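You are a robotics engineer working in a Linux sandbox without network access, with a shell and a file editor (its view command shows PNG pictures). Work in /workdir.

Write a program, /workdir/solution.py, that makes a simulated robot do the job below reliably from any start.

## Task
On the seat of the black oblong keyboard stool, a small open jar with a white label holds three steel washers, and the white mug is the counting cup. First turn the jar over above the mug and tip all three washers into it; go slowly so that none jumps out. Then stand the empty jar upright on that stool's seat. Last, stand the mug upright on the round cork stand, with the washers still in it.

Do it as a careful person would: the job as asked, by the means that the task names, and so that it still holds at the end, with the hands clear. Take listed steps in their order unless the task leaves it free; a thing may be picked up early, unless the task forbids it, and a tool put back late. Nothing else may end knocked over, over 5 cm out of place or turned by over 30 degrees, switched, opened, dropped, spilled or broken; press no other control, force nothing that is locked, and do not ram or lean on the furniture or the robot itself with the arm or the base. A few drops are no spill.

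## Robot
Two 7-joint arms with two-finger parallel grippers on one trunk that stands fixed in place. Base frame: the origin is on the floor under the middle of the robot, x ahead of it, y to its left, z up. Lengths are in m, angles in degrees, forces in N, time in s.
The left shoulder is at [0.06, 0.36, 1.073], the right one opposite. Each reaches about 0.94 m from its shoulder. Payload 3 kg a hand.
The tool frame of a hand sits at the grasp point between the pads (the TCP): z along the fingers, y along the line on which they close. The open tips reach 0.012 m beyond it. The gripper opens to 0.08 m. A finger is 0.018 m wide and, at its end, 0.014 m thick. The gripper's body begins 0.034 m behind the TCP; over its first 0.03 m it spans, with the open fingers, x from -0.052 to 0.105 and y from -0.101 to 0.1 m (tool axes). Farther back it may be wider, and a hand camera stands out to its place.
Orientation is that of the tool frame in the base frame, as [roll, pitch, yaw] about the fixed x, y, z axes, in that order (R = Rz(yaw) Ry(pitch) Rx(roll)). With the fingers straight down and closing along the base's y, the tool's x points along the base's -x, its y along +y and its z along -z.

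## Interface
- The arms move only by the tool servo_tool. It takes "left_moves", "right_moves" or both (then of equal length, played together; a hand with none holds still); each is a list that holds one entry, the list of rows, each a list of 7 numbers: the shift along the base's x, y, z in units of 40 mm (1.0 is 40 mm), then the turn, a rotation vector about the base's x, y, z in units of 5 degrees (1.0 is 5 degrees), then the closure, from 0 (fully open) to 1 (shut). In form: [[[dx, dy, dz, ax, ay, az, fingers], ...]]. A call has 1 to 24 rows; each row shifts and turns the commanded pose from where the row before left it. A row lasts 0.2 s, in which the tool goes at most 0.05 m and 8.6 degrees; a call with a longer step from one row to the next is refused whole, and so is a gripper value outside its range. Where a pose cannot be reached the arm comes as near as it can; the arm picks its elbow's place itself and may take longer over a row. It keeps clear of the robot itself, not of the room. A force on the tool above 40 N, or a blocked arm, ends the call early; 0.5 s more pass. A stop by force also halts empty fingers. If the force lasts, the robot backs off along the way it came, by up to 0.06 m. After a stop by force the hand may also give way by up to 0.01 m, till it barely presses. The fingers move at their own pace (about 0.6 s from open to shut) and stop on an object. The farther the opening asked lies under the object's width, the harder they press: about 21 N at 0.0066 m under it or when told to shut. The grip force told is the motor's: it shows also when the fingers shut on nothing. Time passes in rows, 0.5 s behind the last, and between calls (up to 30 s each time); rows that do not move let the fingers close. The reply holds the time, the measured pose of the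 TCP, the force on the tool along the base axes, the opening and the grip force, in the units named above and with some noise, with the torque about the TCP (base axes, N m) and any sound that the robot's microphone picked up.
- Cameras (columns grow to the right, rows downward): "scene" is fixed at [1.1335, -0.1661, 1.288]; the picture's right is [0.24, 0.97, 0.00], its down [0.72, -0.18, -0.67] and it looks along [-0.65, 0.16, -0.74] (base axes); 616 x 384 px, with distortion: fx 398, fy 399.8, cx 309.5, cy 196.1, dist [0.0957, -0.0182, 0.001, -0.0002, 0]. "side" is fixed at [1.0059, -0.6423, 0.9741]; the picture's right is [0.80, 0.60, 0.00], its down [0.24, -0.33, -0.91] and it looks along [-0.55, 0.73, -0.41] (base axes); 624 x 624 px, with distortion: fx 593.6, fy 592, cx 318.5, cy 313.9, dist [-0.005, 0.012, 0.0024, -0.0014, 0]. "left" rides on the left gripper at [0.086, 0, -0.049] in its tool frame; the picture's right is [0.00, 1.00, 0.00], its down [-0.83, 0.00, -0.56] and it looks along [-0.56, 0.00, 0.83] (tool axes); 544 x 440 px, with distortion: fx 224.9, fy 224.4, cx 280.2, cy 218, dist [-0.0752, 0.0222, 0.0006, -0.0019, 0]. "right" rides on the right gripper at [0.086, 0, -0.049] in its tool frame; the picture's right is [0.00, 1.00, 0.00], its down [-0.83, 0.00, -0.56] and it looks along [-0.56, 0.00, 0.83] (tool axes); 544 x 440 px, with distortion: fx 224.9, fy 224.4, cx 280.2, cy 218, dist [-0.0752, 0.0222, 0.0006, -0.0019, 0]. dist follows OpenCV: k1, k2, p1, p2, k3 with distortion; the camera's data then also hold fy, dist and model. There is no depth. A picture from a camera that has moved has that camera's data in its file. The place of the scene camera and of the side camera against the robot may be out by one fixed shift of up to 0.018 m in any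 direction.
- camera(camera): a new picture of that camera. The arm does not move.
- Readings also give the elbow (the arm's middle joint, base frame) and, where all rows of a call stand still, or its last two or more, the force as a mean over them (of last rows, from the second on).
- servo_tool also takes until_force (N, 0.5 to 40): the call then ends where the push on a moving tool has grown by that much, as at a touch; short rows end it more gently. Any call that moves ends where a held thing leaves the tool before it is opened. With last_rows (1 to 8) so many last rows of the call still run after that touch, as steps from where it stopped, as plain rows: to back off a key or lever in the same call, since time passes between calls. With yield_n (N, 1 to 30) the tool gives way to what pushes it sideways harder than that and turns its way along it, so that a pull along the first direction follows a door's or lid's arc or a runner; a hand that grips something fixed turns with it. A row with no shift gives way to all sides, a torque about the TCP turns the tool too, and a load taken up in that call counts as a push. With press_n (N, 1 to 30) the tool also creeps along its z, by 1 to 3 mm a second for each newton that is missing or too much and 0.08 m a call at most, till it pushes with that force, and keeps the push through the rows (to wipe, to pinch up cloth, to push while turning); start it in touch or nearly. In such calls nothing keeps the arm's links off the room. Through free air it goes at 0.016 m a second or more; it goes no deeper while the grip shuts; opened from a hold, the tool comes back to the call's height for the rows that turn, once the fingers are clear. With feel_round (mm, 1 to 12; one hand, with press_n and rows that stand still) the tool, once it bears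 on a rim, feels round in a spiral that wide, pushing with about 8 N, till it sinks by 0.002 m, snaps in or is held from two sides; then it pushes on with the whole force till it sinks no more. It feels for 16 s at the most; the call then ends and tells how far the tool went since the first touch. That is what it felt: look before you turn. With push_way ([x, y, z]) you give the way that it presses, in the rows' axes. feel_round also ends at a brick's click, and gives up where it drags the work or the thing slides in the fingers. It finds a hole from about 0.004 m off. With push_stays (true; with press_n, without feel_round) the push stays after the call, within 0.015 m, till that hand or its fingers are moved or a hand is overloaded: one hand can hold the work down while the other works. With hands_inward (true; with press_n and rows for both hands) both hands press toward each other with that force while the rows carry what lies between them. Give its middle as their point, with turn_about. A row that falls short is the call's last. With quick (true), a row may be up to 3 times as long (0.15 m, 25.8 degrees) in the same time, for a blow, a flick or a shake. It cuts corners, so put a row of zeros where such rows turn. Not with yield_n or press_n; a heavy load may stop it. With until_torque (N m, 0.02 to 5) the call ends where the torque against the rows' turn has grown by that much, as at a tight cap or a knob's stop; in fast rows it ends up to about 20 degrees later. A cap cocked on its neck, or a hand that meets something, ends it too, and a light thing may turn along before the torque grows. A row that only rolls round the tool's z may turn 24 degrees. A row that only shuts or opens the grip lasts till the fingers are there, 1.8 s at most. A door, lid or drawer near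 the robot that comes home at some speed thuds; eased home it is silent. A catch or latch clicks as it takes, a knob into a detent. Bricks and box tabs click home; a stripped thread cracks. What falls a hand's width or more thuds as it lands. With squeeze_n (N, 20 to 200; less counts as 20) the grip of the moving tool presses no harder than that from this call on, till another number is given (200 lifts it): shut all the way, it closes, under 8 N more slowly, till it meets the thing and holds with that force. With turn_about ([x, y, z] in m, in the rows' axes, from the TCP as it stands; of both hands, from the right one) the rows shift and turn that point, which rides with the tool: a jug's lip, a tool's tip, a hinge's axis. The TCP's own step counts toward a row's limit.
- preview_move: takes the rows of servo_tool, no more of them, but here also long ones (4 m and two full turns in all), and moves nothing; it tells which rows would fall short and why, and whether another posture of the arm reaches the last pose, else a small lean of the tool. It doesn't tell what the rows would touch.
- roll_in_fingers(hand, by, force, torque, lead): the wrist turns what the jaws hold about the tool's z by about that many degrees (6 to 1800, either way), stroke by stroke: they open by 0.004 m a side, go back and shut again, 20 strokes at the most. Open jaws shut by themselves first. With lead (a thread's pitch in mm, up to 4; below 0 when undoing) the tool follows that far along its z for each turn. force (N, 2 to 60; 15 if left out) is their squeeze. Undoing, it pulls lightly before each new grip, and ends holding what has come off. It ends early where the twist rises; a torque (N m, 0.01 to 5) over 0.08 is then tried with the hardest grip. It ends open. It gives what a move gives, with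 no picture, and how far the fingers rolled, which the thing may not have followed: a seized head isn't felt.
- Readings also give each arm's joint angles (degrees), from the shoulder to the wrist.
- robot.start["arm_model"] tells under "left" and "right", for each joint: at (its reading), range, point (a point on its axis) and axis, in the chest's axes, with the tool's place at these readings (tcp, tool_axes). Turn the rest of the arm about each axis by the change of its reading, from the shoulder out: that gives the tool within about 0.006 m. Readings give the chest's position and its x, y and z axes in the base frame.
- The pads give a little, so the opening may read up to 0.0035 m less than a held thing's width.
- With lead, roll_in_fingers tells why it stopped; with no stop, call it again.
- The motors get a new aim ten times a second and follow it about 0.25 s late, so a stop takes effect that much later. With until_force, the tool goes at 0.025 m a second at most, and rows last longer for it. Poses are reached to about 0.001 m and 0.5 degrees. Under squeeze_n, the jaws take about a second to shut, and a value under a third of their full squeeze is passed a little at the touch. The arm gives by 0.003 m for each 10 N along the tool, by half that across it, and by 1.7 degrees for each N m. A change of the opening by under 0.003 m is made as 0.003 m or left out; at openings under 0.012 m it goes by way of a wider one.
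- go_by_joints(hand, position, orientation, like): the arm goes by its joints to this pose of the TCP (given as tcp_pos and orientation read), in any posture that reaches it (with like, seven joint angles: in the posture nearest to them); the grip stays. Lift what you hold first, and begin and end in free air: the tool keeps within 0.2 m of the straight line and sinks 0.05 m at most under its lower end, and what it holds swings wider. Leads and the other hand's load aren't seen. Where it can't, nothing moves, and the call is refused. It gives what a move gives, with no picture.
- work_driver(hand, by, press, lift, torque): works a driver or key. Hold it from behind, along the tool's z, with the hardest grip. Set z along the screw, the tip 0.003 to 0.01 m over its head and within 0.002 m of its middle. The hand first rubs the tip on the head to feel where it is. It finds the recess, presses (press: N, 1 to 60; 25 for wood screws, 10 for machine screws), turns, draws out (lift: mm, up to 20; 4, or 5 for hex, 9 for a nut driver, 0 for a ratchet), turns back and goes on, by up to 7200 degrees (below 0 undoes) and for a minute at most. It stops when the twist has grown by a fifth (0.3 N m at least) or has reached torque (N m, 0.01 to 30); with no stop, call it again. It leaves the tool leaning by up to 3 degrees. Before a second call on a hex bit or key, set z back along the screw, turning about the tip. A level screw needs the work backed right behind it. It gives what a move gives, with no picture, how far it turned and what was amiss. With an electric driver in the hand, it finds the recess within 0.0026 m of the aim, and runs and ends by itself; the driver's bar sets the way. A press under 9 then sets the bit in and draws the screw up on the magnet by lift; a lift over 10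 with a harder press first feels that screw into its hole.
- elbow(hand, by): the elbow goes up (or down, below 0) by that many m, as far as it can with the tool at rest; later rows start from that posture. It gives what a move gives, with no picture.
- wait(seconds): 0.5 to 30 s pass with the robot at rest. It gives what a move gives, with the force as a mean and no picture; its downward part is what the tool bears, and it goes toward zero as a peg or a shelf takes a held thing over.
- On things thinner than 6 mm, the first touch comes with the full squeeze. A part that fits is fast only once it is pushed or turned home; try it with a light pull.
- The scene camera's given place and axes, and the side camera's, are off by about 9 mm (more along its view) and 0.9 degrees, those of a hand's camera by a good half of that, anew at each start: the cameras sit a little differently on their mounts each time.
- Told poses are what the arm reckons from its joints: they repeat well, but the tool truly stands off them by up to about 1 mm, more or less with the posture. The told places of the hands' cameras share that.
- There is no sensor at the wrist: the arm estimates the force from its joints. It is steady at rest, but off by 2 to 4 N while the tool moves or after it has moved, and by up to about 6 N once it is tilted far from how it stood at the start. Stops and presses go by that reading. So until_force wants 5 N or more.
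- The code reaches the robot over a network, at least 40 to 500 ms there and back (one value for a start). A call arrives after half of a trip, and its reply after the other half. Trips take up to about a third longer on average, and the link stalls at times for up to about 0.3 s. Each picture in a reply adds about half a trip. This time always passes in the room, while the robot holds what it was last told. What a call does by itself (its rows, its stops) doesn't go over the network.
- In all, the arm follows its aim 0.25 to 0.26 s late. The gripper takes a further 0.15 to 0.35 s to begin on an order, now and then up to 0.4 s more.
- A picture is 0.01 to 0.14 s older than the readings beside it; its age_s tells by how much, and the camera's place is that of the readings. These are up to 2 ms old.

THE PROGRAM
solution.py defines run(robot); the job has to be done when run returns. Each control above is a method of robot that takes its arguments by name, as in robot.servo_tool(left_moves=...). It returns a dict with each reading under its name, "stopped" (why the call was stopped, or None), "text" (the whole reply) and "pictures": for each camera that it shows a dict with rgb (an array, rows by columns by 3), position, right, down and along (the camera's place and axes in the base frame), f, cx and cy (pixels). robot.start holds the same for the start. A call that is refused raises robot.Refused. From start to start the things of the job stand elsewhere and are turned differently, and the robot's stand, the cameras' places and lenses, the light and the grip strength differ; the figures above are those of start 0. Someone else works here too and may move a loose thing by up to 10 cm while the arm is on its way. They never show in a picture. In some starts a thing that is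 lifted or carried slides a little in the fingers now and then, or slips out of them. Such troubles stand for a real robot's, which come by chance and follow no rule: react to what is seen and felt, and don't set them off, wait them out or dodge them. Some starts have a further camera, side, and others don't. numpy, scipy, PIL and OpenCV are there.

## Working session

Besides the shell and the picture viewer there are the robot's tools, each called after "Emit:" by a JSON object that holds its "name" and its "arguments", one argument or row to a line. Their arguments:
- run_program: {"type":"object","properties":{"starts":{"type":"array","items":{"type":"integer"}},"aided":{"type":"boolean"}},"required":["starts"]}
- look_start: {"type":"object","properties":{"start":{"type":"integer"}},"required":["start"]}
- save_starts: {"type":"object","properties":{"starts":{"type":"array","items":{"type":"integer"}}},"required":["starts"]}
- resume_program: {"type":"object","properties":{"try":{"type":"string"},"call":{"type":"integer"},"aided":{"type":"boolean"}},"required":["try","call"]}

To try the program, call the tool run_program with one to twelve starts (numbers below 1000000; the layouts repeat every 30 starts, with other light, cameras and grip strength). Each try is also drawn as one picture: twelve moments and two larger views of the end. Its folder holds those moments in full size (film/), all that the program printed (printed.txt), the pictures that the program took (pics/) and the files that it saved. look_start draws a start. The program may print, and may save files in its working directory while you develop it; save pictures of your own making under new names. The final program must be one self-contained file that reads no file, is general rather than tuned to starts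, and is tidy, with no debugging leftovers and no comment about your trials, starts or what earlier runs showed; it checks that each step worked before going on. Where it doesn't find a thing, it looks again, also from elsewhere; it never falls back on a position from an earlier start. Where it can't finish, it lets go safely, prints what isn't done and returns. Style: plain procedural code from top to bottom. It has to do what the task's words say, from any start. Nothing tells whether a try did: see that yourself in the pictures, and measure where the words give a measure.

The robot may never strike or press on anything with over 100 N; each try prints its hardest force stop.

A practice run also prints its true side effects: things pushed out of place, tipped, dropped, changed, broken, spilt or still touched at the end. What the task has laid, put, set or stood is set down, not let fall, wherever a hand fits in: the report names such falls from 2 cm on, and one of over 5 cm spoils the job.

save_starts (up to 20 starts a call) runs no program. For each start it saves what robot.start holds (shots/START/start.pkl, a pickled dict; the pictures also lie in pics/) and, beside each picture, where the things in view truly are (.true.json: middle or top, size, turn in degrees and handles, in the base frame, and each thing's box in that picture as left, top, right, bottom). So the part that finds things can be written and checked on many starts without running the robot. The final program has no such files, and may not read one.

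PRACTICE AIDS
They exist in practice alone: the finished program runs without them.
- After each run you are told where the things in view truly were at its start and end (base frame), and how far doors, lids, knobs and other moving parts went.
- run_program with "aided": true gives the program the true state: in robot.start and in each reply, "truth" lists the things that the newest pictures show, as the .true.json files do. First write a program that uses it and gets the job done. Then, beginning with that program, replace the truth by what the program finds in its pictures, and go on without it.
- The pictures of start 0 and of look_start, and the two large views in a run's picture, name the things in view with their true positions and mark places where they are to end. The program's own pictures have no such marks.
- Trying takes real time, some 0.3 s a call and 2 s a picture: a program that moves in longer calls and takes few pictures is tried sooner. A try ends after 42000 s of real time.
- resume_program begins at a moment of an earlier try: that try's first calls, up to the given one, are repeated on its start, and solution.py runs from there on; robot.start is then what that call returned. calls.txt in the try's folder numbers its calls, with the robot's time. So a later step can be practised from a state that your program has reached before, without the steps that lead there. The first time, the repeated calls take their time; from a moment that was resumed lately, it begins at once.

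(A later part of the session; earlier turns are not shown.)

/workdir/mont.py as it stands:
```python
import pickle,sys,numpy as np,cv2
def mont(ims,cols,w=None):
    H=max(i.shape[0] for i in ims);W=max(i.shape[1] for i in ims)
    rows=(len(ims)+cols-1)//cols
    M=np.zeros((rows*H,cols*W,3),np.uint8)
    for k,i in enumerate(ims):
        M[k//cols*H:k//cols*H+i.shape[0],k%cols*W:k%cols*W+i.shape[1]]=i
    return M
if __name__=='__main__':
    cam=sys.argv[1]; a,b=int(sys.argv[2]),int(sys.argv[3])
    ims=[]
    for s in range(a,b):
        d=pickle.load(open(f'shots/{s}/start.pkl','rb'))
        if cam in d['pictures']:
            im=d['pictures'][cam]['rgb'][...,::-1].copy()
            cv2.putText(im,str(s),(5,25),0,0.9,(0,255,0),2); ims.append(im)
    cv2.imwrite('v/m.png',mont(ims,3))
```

Emit:
{"name": "run_program", "arguments": {
  "starts": [0,1,2,3,4,6],
  "aided": true
}}

```text
start 0: the program ran to its end; ended at 54 s after 40 calls; force stops 0; side effects: pick jar tipped; pick jar is still touched; picture: runs/007_start0/film.png
truly, at the start (base frame, m): small jar middle [0.652, -0.11, 0.509], turned -90.0 degrees; mug middle [0.652, -0.021, 0.514], turned -92.0 degrees; washer middle [0.65, -0.11, 0.472], turned -90.0 degrees; washer middle [0.65, -0.11, 0.474], turned -90.0 degrees; washer middle [0.65, -0.11, 0.477], turned -90.0 degrees; stool seat top [0.651, -0.002, 0.468], turned -100.0 degrees; cork record stand middle [0.668, 0.181, 0.474], turned -89.0 degrees
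truly, at the end (base frame, m): small jar middle [0.651, -0.008, 0.614], turned 159.0 degrees; mug middle [0.652, -0.021, 0.514], turned -92.0 degrees; washer middle [0.629, 0.015, 0.486], turned 10.0 degrees; washer middle [0.634, 0.016, 0.486], turned -127.0 degrees; stool seat top [0.651, -0.002, 0.468], turned -100.0 degrees; cork record stand middle [0.668, 0.182, 0.474], turned -89.0 degrees; keyboard stool middle [0.651, -0.002, 0.234], turned -100.0 degrees
104.2, 44.3, 117.9] q [-11.8, 88.9, 40.5, 94.0, 164.5, 66.3, -175.3] w 0.0569 21.1 F [-0.1, 1.5, -2.8] T [0.2, -0.44, -0.23] []
       small jar [0.664, -0.024, 0.62] 127 171.0
       mug [0.652, -0.021, 0.514] 1 -92.0
       washer [0.669, -0.033, 0.605] 163 170.0
       washer [0.667, -0.031, 0.602] 163 170.0
       washer [0.665, -0.027, 0.598] 163 -170.0
   TEXT heard: thud
roll 140 tilt 131 right 42.0 [0.6573, -0.0219, 0.6182] [105.3, 49.1, 119.7] q [-12.0, 89.7, 41.0, 93.6, 163.8, 66.3, -180.7] w 0.0569 21.3 F [1.2, 0.0, -1.3] T [0.0, -0.48, -0.11] [('heard', 'thud')]
       small jar [0.663, -0.021, 0.619] 132 168.0
       mug [0.652, -0.021, 0.514] 1 -92.0
       washer [0.646, 0.002, 0.475] 179 118.0
       washer [0.63, 0.016, 0.486] 81 1.0
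       washer [0.663, -0.025, 0.596] 153 -166.0
roll 145 tilt 135 right 43.8 [0.6555, -0.018, 0.6178] [107.4, 53.8, 122.1] q [-12.0, 90.2, 41.5, 93.4, 163.9, 66.2, -186.4] w 0.0569 21.4 F [1.9, 0.9, -3.8] T [0.25, -0.63, -0.2] [('heard', 'thud')]
       small jar [0.662, -0.018, 0.618] 136 165.0
       mug [0.652, -0.021, 0.514] 1 -92.0
       washer [0.662, -0.023, 0.596] 148 -164.0
roll 150 tilt 139 right 45.6 [0.6545, -0.0152, 0.6165] [109.6, 58.7, 125.1] q [-11.7, 90.5, 41.5, 93.1, 163.8, 66.2, -191.5] w 0.0569 21.2 F [1.1, -0.8, -2.9] T [0.34, -0.51, -0.02] [('heard', 'thud')]
       small jar [0.661, -0.015, 0.617] 140 163.0
       mug [0.652, -0.021, 0.514] 1 -92.0
       washer [0.634, 0.016, 0.486] 76 -127.0
roll 160 tilt 145 right 47.7 [0.6508, -0.0106, 0.6154] [117.2, 67.5, 133.5] q [-11.7, 91.1, 42.0, 93.1, 163.7, 66.6, -201.8] w 0.0569 21.0 F [-0.9, -1.0, -2.9] T [0.2, -0.43, 0.06] [('heard', 'thud')]
       small jar [0.657, -0.01, 0.617] 147 159.0
       mug [0.652, -0.021, 0.514] 1 -92.0
       washer [0.634, 0.016, 0.486] 76 -127.0
roll 170 tilt 152 right 50.1 [0.6467, -0.0075, 0.6148] [128.2, 77.0, 145.9] q [-9.0, 90.0, 39.7, 93.3, 163.7, 69.6, -208.8] w 0.0569 21.1 F [1.4, -1.9, -2.8] T [0.29, -0.32, 0.21] [('heard', 'thud')]
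       small jar [0.653, -0.006, 0.616] 155 157.0
       mug [0.652, -0.021, 0.514] 1 -92.0
       washer [0.634, 0.016, 0.486] 76 -127.0
roll 180 tilt 156 right 53.1 [0.645, -0.0094, 0.6124] [134.5, 82.9, 154.1] q [-5.4, 88.2, 35.6, 93.1, 163.2, 73.0, -209.2] w 0.0569 20.3 F [1.5, 1.5, -0.6] T [0.2, -0.17, -0.14] [('heard', 'thud')]
       small jar [0.651, -0.008, 0.614] 160 159.0
       mug [0.652, -0.021, 0.514] 1 -92.0
       washer [0.634, 0.016, 0.486] 76 -127.0

start 1: the program ran to its end; ended at 46 s after 40 calls; force stops 0; side effects: pick jar tipped; pick jar is still touched; picture: runs/007_start1/film.png
truly, at the start (base frame, m): small jar middle [0.652, -0.21, 0.509], turned -90.0 degrees; mug middle [0.652, -0.121, 0.514], turned -92.0 degrees; washer middle [0.65, -0.21, 0.472], turned -90.0 degrees; washer middle [0.65, -0.21, 0.474], turned -90.0 degrees; washer middle [0.65, -0.21, 0.477], turned -90.0 degrees; stool seat top [0.651, -0.102, 0.468], turned -100.0 degrees; cork record stand middle [0.668, 0.084, 0.474], turned -88.0 degrees
truly, at the end (base frame, m): small jar middle [0.647, -0.104, 0.616], turned 156.0 degrees; mug middle [0.652, -0.121, 0.514], turned -92.0 degrees; stool seat top [0.651, -0.102, 0.468], turned -100.0 degrees; cork record stand middle [0.668, 0.084, 0.474], turned -88.0 degrees; keyboard stool middle [0.651, -0.102, 0.234], turned -100.0 degrees; stool clamp knob middle [0.597, -0.093, 0.215], turned to 360.0 degrees (shut 0.0, open 360.0)
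truly, parts that move: stool clamp knob turns from 0 (shut) to 360 (open) degrees: 360 at the start, 360 to 360 on the way, 360 at the end
73, -0.134, 0.601] 171 171.0
       washer [0.669, -0.13, 0.598] 171 174.0
       washer [0.666, -0.126, 0.594] 171 179.0
roll 135 tilt 127 right 35.5 [0.6585, -0.1243, 0.6193] [104.3, 44.0, 118.1] q [-15.7, 79.4, 31.4, 103.2, 161.4, 68.1, -164.7] w 0.0564 41.6 F [-3.6, -1.7, -3.7] T [0.37, -0.52, -0.01] []
       small jar [0.663, -0.123, 0.619] 127 171.0
       mug [0.652, -0.121, 0.514] 1 -92.0
       washer [0.631, -0.086, 0.489] 111 -150.0
       washer [0.635, -0.086, 0.486] 105 -133.0
       washer [0.654, -0.086, 0.478] 170 -158.0
roll 140 tilt 131 right 36.9 [0.6574, -0.1208, 0.6186] [105.4, 48.6, 119.7] q [-17.5, 81.0, 33.1, 102.9, 160.0, 67.8, -171.4] w 0.0564 41.8 F [-2.3, -2.1, -4.1] T [0.35, -0.69, 0.06] []
       small jar [0.662, -0.12, 0.619] 132 168.0
       mug [0.652, -0.121, 0.514] 1 -92.0
       washer [0.662, -0.087, 0.475] 179 -154.0
roll 145 tilt 135 right 38.3 [0.6561, -0.1178, 0.6175] [107.1, 53.7, 121.9] q [-15.8, 80.3, 32.0, 102.9, 161.3, 68.6, -175.6] w 0.0564 42.0 F [-1.6, -1.0, -2.8] T [0.3, -0.34, -0.03] []
       small jar [0.661, -0.117, 0.618] 136 165.0
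       mug [0.652, -0.121, 0.514] 1 -92.0
       washer [0.662, -0.087, 0.475] 179 -154.0
roll 150 tilt 139 right 39.6 [0.6546, -0.1157, 0.6161] [109.8, 58.5, 124.9] q [-14.1, 79.6, 31.0, 102.9, 162.5, 69.1, -179.6] w 0.0564 41.4 F [-2.0, -0.1, -2.8] T [0.34, -0.32, -0.04] []
       small jar [0.659, -0.115, 0.616] 140 162.0
       mug [0.652, -0.121, 0.514] 1 -92.0
       washer [0.662, -0.087, 0.475] 179 -154.0
roll 160 tilt 145 right 41.4 [0.6509, -0.1105, 0.6158] [117.9, 67.7, 134.0] q [-12.2, 78.8, 29.9, 103.3, 164.0, 70.0, -188.7] w 0.0564 42.1 F [-2.0, -1.1, -3.0] T [0.25, -0.55, -0.02] []
       small jar [0.655, -0.109, 0.616] 148 158.0
       mug [0.652, -0.121, 0.514] 1 -92.0
       washer [0.662, -0.087, 0.475] 179 -154.0
roll 170 tilt 152 right 43.3 [0.6473, -0.1069, 0.6153] [129.7, 77.0, 146.9] q [-9.8, 78.6, 28.2, 103.6, 164.4, 73.5, -196.9] w 0.0564 41.7 F [-2.7, -1.6, -2.8] T [0.15, -0.5, 0.11] []
       small jar [0.652, -0.106, 0.616] 155 157.0
       mug [0.652, -0.121, 0.514] 1 -92.0
       washer [0.662, -0.087, 0.475] 179 -154.0
roll 180 tilt 156 right 45.3 [0.6427, -0.1053, 0.6159] [179.3, 84.7, -162.8] q [-7.7, 78.9, 26.4, 103.9, 164.1, 78.0, -205.3] w 0.0564 41.6 F [-2.3, -1.7, -4.1] T [0.19, -0.55, 0.11] []
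       small jar [0.647, -0.104, 0.616] 161 156.0
       mug [0.652, -0.121, 0.514] 1 -92.0
       washer [0.662, -0.087, 0.475] 179 -154.0

start 2: the program ran to its end; ended at 44 s after 40 calls; force stops 0; side effects: pick jar tipped; pick jar is still touched; picture: runs/007_start2/film.png
truly, at the start (base frame, m): small jar middle [0.652, -0.16, 0.509], turned -90.0 degrees; mug middle [0.652, -0.071, 0.514], turned -92.0 degrees; washer middle [0.65, -0.16, 0.472], turned -90.0 degrees; washer middle [0.65, -0.16, 0.474], turned -90.0 degrees; washer middle [0.65, -0.16, 0.477], turned -90.0 degrees; stool seat top [0.651, -0.052, 0.468], turned -100.0 degrees; cork record stand middle [0.667, 0.133, 0.474], turned -92.0 degrees
truly, at the end (base frame, m): small jar middle [0.649, -0.056, 0.615], turned 157.0 degrees; mug middle [0.652, -0.071, 0.514], turned -92.0 degrees; stool seat top [0.651, -0.052, 0.468], turned -100.0 degrees; cork record stand middle [0.667, 0.133, 0.474], turned -92.0 degrees; keyboard stool middle [0.651, -0.052, 0.234], turned -100.0 degrees
 0.8] T [-0.02, 0.13, 0.11] []
       small jar [0.664, -0.073, 0.619] 128 171.0
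       mug [0.652, -0.071, 0.514] 1 -92.0
       washer [0.668, -0.08, 0.602] 172 156.0
       washer [0.665, -0.077, 0.599] 172 163.0
       washer [0.662, -0.073, 0.596] 172 164.0
   TEXT heard: thud
roll 140 tilt 131 right 36.0 [0.658, -0.0715, 0.6188] [105.0, 48.8, 119.2] q [-12.9, 83.6, 35.3, 98.9, 163.8, 68.1, -174.1] w 0.0563 39.3 F [-2.1, -0.5, 0.8] T [-0.04, -0.04, 0.16] [('heard', 'thud')]
       small jar [0.663, -0.071, 0.619] 132 168.0
       mug [0.652, -0.071, 0.514] 1 -92.0
       washer [0.626, -0.048, 0.485] 122 83.0
       washer [0.637, -0.046, 0.48] 158 126.0
       washer [0.649, -0.036, 0.477] 171 -166.0
roll 145 tilt 135 right 37.2 [0.6559, -0.0677, 0.6172] [106.6, 53.5, 121.6] q [-12.8, 84.1, 35.5, 98.7, 163.5, 68.1, -179.3] w 0.0563 38.1 F [-2.9, -1.2, 1.3] T [0.16, 0.16, 0.15] [('heard', 'thud')]
       small jar [0.661, -0.067, 0.618] 136 165.0
       mug [0.652, -0.071, 0.514] 1 -92.0
       washer [0.671, -0.051, 0.475] 1 -87.0
       washer [0.644, -0.05, 0.477] 170 113.0
       washer [0.65, -0.038, 0.475] 179 -165.0
roll 150 tilt 139 right 38.4 [0.6541, -0.0654, 0.6166] [109.3, 58.5, 124.7] q [-12.8, 84.3, 35.8, 98.7, 163.7, 68.2, -184.9] w 0.0563 38.8 F [-3.1, -0.7, 1.7] T [0.09, 0.16, 0.19] [('heard', 'thud')]
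       small jar [0.66, -0.065, 0.617] 140 163.0
       mug [0.652, -0.071, 0.514] 1 -92.0
       washer [0.65, -0.038, 0.475] 179 -165.0
roll 160 tilt 145 right 40.1 [0.6508, -0.0609, 0.6158] [117.1, 67.7, 133.5] q [-12.8, 84.8, 36.1, 98.8, 163.6, 68.4, -195.5] w 0.0563 38.5 F [-3.3, -1.3, 1.9] T [0.04, 0.17, 0.11] [('heard', 'thud')]
       small jar [0.656, -0.06, 0.616] 148 159.0
       mug [0.652, -0.071, 0.514] 1 -92.0
       washer [0.65, -0.038, 0.475] 179 -165.0
roll 170 tilt 152 right 41.9 [0.6467, -0.0568, 0.6158] [129.5, 77.0, 146.9] q [-10.5, 84.2, 34.5, 99.1, 164.0, 71.5, -203.7] w 0.0563 38.6 F [-2.5, -2.7, 1.4] T [0.1, 0.17, 0.45] [('heard', 'thud')]
       small jar [0.652, -0.056, 0.617] 155 157.0
       mug [0.652, -0.071, 0.514] 1 -92.0
       washer [0.65, -0.038, 0.475] 179 -165.0
roll 180 tilt 156 right 43.9 [0.6437, -0.0572, 0.6143] [170.5, 85.3, -170.5] q [-6.5, 83.2, 30.6, 99.0, 163.5, 76.3, -208.6] w 0.0563 39.0 F [-4.1, -2.4, 3.1] T [-0.07, 0.32, 0.25] [('heard', 'thud')]
       small jar [0.649, -0.056, 0.615] 162 157.0
       mug [0.652, -0.071, 0.514] 1 -92.0
       washer [0.65, -0.038, 0.475] 179 -165.0

start 3: the program ran to its end; ended at 24 s after 11 calls; force stops 0; side effects: none; picture: runs/007_start3/film.png
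truly, at the start (base frame, m): small jar middle [0.652, -0.11, 0.509], turned -90.0 degrees; mug middle [0.652, -0.021, 0.514], turned -92.0 degrees; stool seat top [0.651, -0.002, 0.468], turned -100.0 degrees; cork record stand middle [0.668, 0.186, 0.474], turned -92.0 degrees
truly, at the end (base frame, m): small jar middle [0.655, -0.127, 0.509], turned -85.0 degrees; mug middle [0.652, -0.021, 0.514], turned -92.0 degrees; washer middle [0.656, -0.128, 0.477], turned -85.0 degrees; stool seat top [0.651, -0.002, 0.468], turned -100.0 degrees; cork record stand middle [0.668, 0.186, 0.474], turned -92.0 degrees; keyboard stool middle [0.651, -0.002, 0.234], turned -100.0 degrees; stool clamp knob middle [0.597, 0.007, 0.215], turned to 360.0 degrees (shut 0.0, open 360.0)
truly, parts that move: stool clamp knob turns from 0 (shut) to 360 (open) degrees: 360 at the start, 360 to 360 on the way, 360 at the end
 right 9.5 [0.6049, -0.1665, 0.6122] [179.5, -74.2, 50.6] q [-18.0, 70.9, 22.9, 107.6, 123.6, 54.2, -9.8] w 0.08 0.0 F [-1.6, 1.5, 3.1] T [-0.27, -0.08, -0.33] []
       small jar [0.652, -0.11, 0.509] 3 -90.0
       mug [0.652, -0.021, 0.514] 1 -92.0
 right 14.0 [0.6489, -0.1128, 0.5118] [179.4, -74.1, 50.7] q [-6.8, 91.2, 22.0, 78.6, 122.3, 50.2, -3.8] w 0.08 0.0 F [-1.6, 0.8, 1.6] T [-0.14, -0.2, -0.27] []
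 right 16.2 [0.6491, -0.1127, 0.5122] [179.5, -74.1, 50.7] q [-6.9, 91.1, 22.0, 78.6, 122.4, 50.2, -3.9] w 0.0568 24.4 F [-1.8, 0.6, 2.0] T [-0.15, -0.18, -0.28] []
 right 17.9 [0.6388, -0.1244, 0.5426] [179.5, -74.1, 50.6] q [-10.4, 85.0, 22.7, 87.7, 123.1, 51.0, -6.5] w 0.0568 23.6 F [-0.6, 1.2, -0.3] T [-0.01, -0.26, -0.25] []
       small jar [0.642, -0.121, 0.54] 3 -90.0
       mug [0.652, -0.021, 0.514] 1 -92.0
       washer [0.64, -0.122, 0.502] 3 -90.0
       washer [0.64, -0.122, 0.505] 3 -90.0
       washer [0.64, -0.122, 0.507] 3 -90.0
STOPPED stopped in row 5 (right hand): the held thing left the tool; the commanded pose is now the measured one
   TEXT stopped in row 5 (right hand): the held thing left the tool; the commanded pose is now the measured one
 right 20.4 [0.6395, -0.1251, 0.6252] [179.2, -74.0, 50.5] q [-14.5, 72.1, 26.2, 101.2, 126.5, 48.8, -8.7] w 0.0115 0.0 F [-1.0, 1.7, 0.8] T [-0.02, -0.25, -0.33] []
       small jar [0.655, -0.127, 0.509] 3 -85.0
       mug [0.652, -0.021, 0.514] 1 -92.0
       washer [0.656, -0.128, 0.472] 3 -84.0
       washer [0.656, -0.128, 0.474] 3 -85.0
       washer [0.656, -0.128, 0.477] 3 -85.0

start 4: the program ran to its end; ended at 59 s after 40 calls; force stops 0; side effects: pick jar tipped; pick jar is still touched; picture: runs/007_start4/film.png
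truly, at the start (base frame, m): small jar middle [0.652, -0.21, 0.509], turned -90.0 degrees; mug middle [0.652, -0.121, 0.514], turned -92.0 degrees; stool seat top [0.651, -0.102, 0.468], turned -100.0 degrees; cork record stand middle [0.667, 0.088, 0.474], turned -89.0 degrees
truly, at the end (base frame, m): small jar middle [0.647, -0.104, 0.616], turned 156.0 degrees; mug middle [0.652, -0.121, 0.514], turned -92.0 degrees; stool seat top [0.651, -0.102, 0.468], turned -100.0 degrees; cork record stand middle [0.667, 0.088, 0.474], turned -89.0 degrees; keyboard stool middle [0.651, -0.102, 0.234], turned -100.0 degrees; stool clamp knob middle [0.597, -0.093, 0.215], turned to 360.0 degrees (shut 0.0, open 360.0)
truly, parts that move: stool clamp knob turns from 0 (shut) to 360 (open) degrees: 360 at the start, 360 to 360 on the way, 360 at the end
.0563 43.0 F [-2.2, -1.9, -2.8] T [-0.01, 0.04, 0.0] []
       small jar [0.667, -0.127, 0.617] 123 175.0
       mug [0.652, -0.121, 0.514] 1 -92.0
       washer [0.67, -0.131, 0.6] 170 162.0
       washer [0.667, -0.128, 0.597] 170 163.0
       washer [0.666, -0.127, 0.594] 170 165.0
roll 135 tilt 127 right 44.3 [0.6588, -0.1246, 0.6191] [103.7, 44.0, 117.7] q [-15.8, 79.6, 31.3, 103.1, 161.0, 68.6, -164.5] w 0.0563 43.1 F [-0.5, -3.3, -2.8] T [-0.14, -0.03, 0.19] []
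       small jar [0.664, -0.124, 0.619] 127 171.0
       mug [0.652, -0.121, 0.514] 1 -92.0
       washer [0.667, -0.129, 0.603] 165 163.0
       washer [0.665, -0.127, 0.599] 165 164.0
       washer [0.664, -0.126, 0.596] 165 166.0
roll 140 tilt 131 right 46.3 [0.6568, -0.1212, 0.618] [105.4, 49.1, 119.8] q [-17.5, 81.0, 33.0, 103.0, 160.0, 68.0, -171.8] w 0.0563 43.3 F [0.1, -3.3, -2.5] T [-0.08, 0.05, 0.08] []
       small jar [0.662, -0.121, 0.618] 132 168.0
       mug [0.652, -0.121, 0.514] 1 -92.0
       washer [0.636, -0.115, 0.475] 179 86.0
       washer [0.656, -0.074, 0.486] 90 177.0
       washer [0.625, -0.105, 0.486] 103 162.0
roll 145 tilt 135 right 48.3 [0.6563, -0.1184, 0.618] [106.9, 53.9, 122.1] q [-15.9, 80.2, 31.9, 103.0, 160.7, 68.6, -175.5] w 0.0563 42.8 F [0.1, -1.1, -2.7] T [-0.14, 0.07, -0.13] []
       small jar [0.661, -0.118, 0.618] 136 165.0
       mug [0.652, -0.121, 0.514] 1 -92.0
roll 150 tilt 139 right 50.3 [0.654, -0.1153, 0.6166] [109.6, 58.5, 124.9] q [-14.3, 79.6, 31.0, 103.1, 162.3, 69.2, -179.7] w 0.0563 42.8 F [-0.9, -4.0, -1.6] T [-0.06, 0.26, 0.3] []
       small jar [0.659, -0.115, 0.617] 140 162.0
       mug [0.652, -0.121, 0.514] 1 -92.0
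roll 160 tilt 145 right 52.7 [0.6506, -0.1099, 0.6157] [116.9, 67.5, 133.0] q [-12.2, 79.0, 29.9, 103.3, 163.8, 70.4, -188.4] w 0.0563 42.8 F [-1.9, -3.9, -2.8] T [0.01, 0.11, 0.14] []
       small jar [0.656, -0.11, 0.616] 147 158.0
       mug [0.652, -0.121, 0.514] 1 -92.0
roll 170 tilt 152 right 55.2 [0.6465, -0.1073, 0.6155] [129.5, 76.9, 147.0] q [-9.9, 78.6, 28.1, 103.7, 163.9, 73.3, -196.7] w 0.0563 42.7 F [1.2, -2.1, -3.9] T [0.15, 0.1, 0.14] []
       small jar [0.652, -0.106, 0.616] 155 157.0
       mug [0.652, -0.121, 0.514] 1 -92.0
roll 180 tilt 156 right 57.8 [0.6426, -0.1051, 0.6154] [178.7, 84.9, -163.4] q [-7.7, 79.0, 26.4, 103.9, 164.0, 78.3, -205.2] w 0.0563 42.6 F [1.0, -3.4, -1.5] T [0.04, 0.18, 0.08] []
       small jar [0.648, -0.104, 0.616] 161 156.0
       mug [0.652, -0.121, 0.514] 1 -92.0

start 6: the program ran to its end; ended at 47 s after 40 calls; force stops 0; side effects: pick jar tipped; pick jar is still touched; picture: runs/007_start6/film.png
truly, at the start (base frame, m): small jar middle [0.652, -0.11, 0.509], turned -90.0 degrees; mug middle [0.652, -0.021, 0.514], turned -92.0 degrees; washer middle [0.65, -0.11, 0.472], turned -90.0 degrees; washer middle [0.65, -0.11, 0.474], turned -90.0 degrees; washer middle [0.65, -0.11, 0.477], turned -90.0 degrees; stool seat top [0.651, -0.002, 0.468], turned -100.0 degrees; cork record stand middle [0.667, 0.19, 0.473], turned -90.0 degrees
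truly, at the end (base frame, m): small jar middle [0.65, -0.007, 0.614], turned 158.0 degrees; mug middle [0.652, -0.021, 0.514], turned -92.0 degrees; stool seat top [0.651, -0.002, 0.468], turned -100.0 degrees; cork record stand middle [0.667, 0.19, 0.473], turned -90.0 degrees; keyboard stool middle [0.651, -0.002, 0.234], turned -100.0 degrees; stool clamp knob middle [0.597, 0.007, 0.215], turned to 360.0 degrees (shut 0.0, open 360.0)
truly, parts that move: stool clamp knob turns from 0 (shut) to 360 (open) degrees: 360 at the start, 360 to 360 on the way, 360 at the end
] 1 -92.0
       washer [0.669, -0.034, 0.601] 174 158.0
       washer [0.667, -0.03, 0.598] 174 160.0
       washer [0.665, -0.026, 0.595] 174 160.0
roll 135 tilt 127 right 36.1 [0.6592, -0.0248, 0.619] [104.0, 44.2, 117.9] q [-11.7, 88.9, 40.4, 93.8, 164.2, 66.2, -174.9] w 0.0566 25.8 F [-3.2, -0.7, 0.1] T [-0.06, 0.14, 0.14] []
       small jar [0.665, -0.025, 0.619] 127 171.0
       mug [0.652, -0.021, 0.514] 1 -92.0
       washer [0.667, -0.033, 0.603] 170 159.0
       washer [0.664, -0.03, 0.6] 170 161.0
       washer [0.663, -0.025, 0.596] 170 161.0
roll 140 tilt 131 right 37.5 [0.6566, -0.021, 0.6187] [105.4, 49.0, 119.8] q [-12.2, 89.7, 41.2, 93.7, 163.7, 66.1, -180.9] w 0.0566 26.0 F [-1.7, 0.1, -1.1] T [-0.09, 0.05, 0.08] []
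       small jar [0.662, -0.021, 0.619] 132 168.0
       mug [0.652, -0.021, 0.514] 1 -92.0
       washer [0.665, -0.029, 0.603] 167 161.0
       washer [0.662, -0.026, 0.6] 167 163.0
       washer [0.661, -0.023, 0.596] 167 163.0
   TEXT heard: thud
roll 145 tilt 135 right 38.8 [0.656, -0.0178, 0.6177] [106.8, 53.9, 121.6] q [-12.0, 90.4, 41.5, 93.3, 163.5, 66.5, -186.4] w 0.0566 25.3 F [-2.5, 0.4, -0.1] T [-0.1, -0.06, 0.04] [('heard', 'thud')]
       small jar [0.661, -0.018, 0.618] 136 165.0
       mug [0.652, -0.021, 0.514] 1 -92.0
       washer [0.64, 0.013, 0.479] 162 -140.0
roll 150 tilt 139 right 40.2 [0.6539, -0.0154, 0.6164] [109.2, 58.4, 124.6] q [-11.9, 90.7, 41.7, 93.2, 163.5, 66.5, -191.3] w 0.0566 25.6 F [-2.5, -0.1, -0.5] T [0.0, 0.14, 0.18] [('heard', 'thud')]
       small jar [0.66, -0.015, 0.617] 140 163.0
       mug [0.652, -0.021, 0.514] 1 -92.0
roll 160 tilt 145 right 42.0 [0.6511, -0.0108, 0.6154] [117.3, 67.5, 133.4] q [-11.6, 91.2, 42.1, 93.1, 163.8, 66.7, -201.9] w 0.0566 25.7 F [-3.1, 0.5, -1.6] T [-0.12, 0.02, 0.08] [('heard', 'thud')]
       small jar [0.657, -0.01, 0.616] 147 159.0
       mug [0.652, -0.021, 0.514] 1 -92.0
roll 170 tilt 152 right 43.9 [0.6465, -0.0074, 0.6147] [127.5, 77.1, 145.3] q [-8.8, 89.9, 39.5, 93.3, 163.7, 69.9, -208.7] w 0.0566 25.7 F [-2.6, 0.4, -0.7] T [-0.11, 0.22, 0.16] [('heard', 'thud')]
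       small jar [0.652, -0.006, 0.616] 155 157.0
       mug [0.652, -0.021, 0.514] 1 -92.0
roll 180 tilt 156 right 46.7 [0.645, -0.0084, 0.6124] [135.1, 83.1, 154.6] q [-4.6, 87.8, 35.1, 93.0, 163.8, 73.4, -208.8] w 0.0566 25.6 F [-2.5, 1.3, -0.2] T [-0.07, 0.04, -0.1] [('heard', 'thud')]
       small jar [0.65, -0.007, 0.614] 160 158.0
       mug [0.652, -0.021, 0.514] 1 -92.0
```

```bash
cd /workdir; grep -A6 -E "^roll (100|110|120|125|130) " runs/007_start1/printed.txt | cut -c1-70 | grep -v mug | head -30; python3 - <<'E'
import pickle,cv2
from mont import mont
ims=[]
for run in ('007_start0','007_start4'):
  SH=pickle.load(open(f'runs/{run}/shots.pkl','rb'))
  for k,r in enumerate(SH):
    for c,p in r['pictures'].items():
        if (c=='right' and k>1) or (c=='side' and k in(9,13)):
            im=p['rgb'][...,::-1].copy()
            im=im[184:,:544].copy() if im.shape[0]!=440 else im
            cv2.putText(im,f'{k}{c}',(5,25),0,0.9,(0,255,0),2); ims.append(im)
cv2.imwrite('v/m.png',mont(ims,3))
E
```

```text
roll 100 tilt 94 right 26.8 [0.6775, -0.1394, 0.6217] [106.1, 9.3, 110
       small jar [0.682, -0.139, 0.621] 93 -152.0
       washer [0.702, -0.171, 0.609] 95 -154.0
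       washer [0.701, -0.169, 0.609] 95 -154.0
       washer [0.693, -0.158, 0.601] 175 161.0
roll 110 tilt 103 right 28.8 [0.6745, -0.136, 0.616] [105.8, 19.3, 113
       small jar [0.679, -0.136, 0.615] 103 -165.0
       washer [0.684, -0.143, 0.597] 175 166.0
       washer [0.679, -0.135, 0.595] 171 170.0
       washer [0.674, -0.129, 0.594] 169 175.0
roll 115 tilt 108 right 30.1 [0.6708, -0.1336, 0.6148] [105.3, 23.9, 1
--
roll 120 tilt 113 right 31.5 [0.669, -0.1319, 0.6136] [104.7, 29.0, 11
       small jar [0.673, -0.131, 0.613] 113 -176.0
       washer [0.68, -0.141, 0.597] 175 168.0
       washer [0.675, -0.134, 0.593] 179 171.0
       washer [0.67, -0.128, 0.59] 178 176.0
roll 125 tilt 118 right 32.8 [0.6659, -0.1293, 0.6156] [104.7, 34.1, 1
       small jar [0.671, -0.129, 0.615] 118 179.0
       washer [0.675, -0.136, 0.598] 176 170.0
       washer [0.672, -0.132, 0.595] 176 173.0
       washer [0.668, -0.127, 0.592] 176 177.0
roll 130 tilt 123 right 34.2 [0.6627, -0.1266, 0.6174] [104.3, 39.2, 1
       small jar [0.667, -0.126, 0.617] 123 175.0
       washer [0.673, -0.134, 0.601] 171 171.0
       washer [0.669, -0.13, 0.598] 171 174.0
       washer [0.666, -0.126, 0.594] 171 179.0
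roll 135 tilt 127 right 35.5 [0.6585, -0.1243, 0.6193] [104.3, 44.0, 1
```

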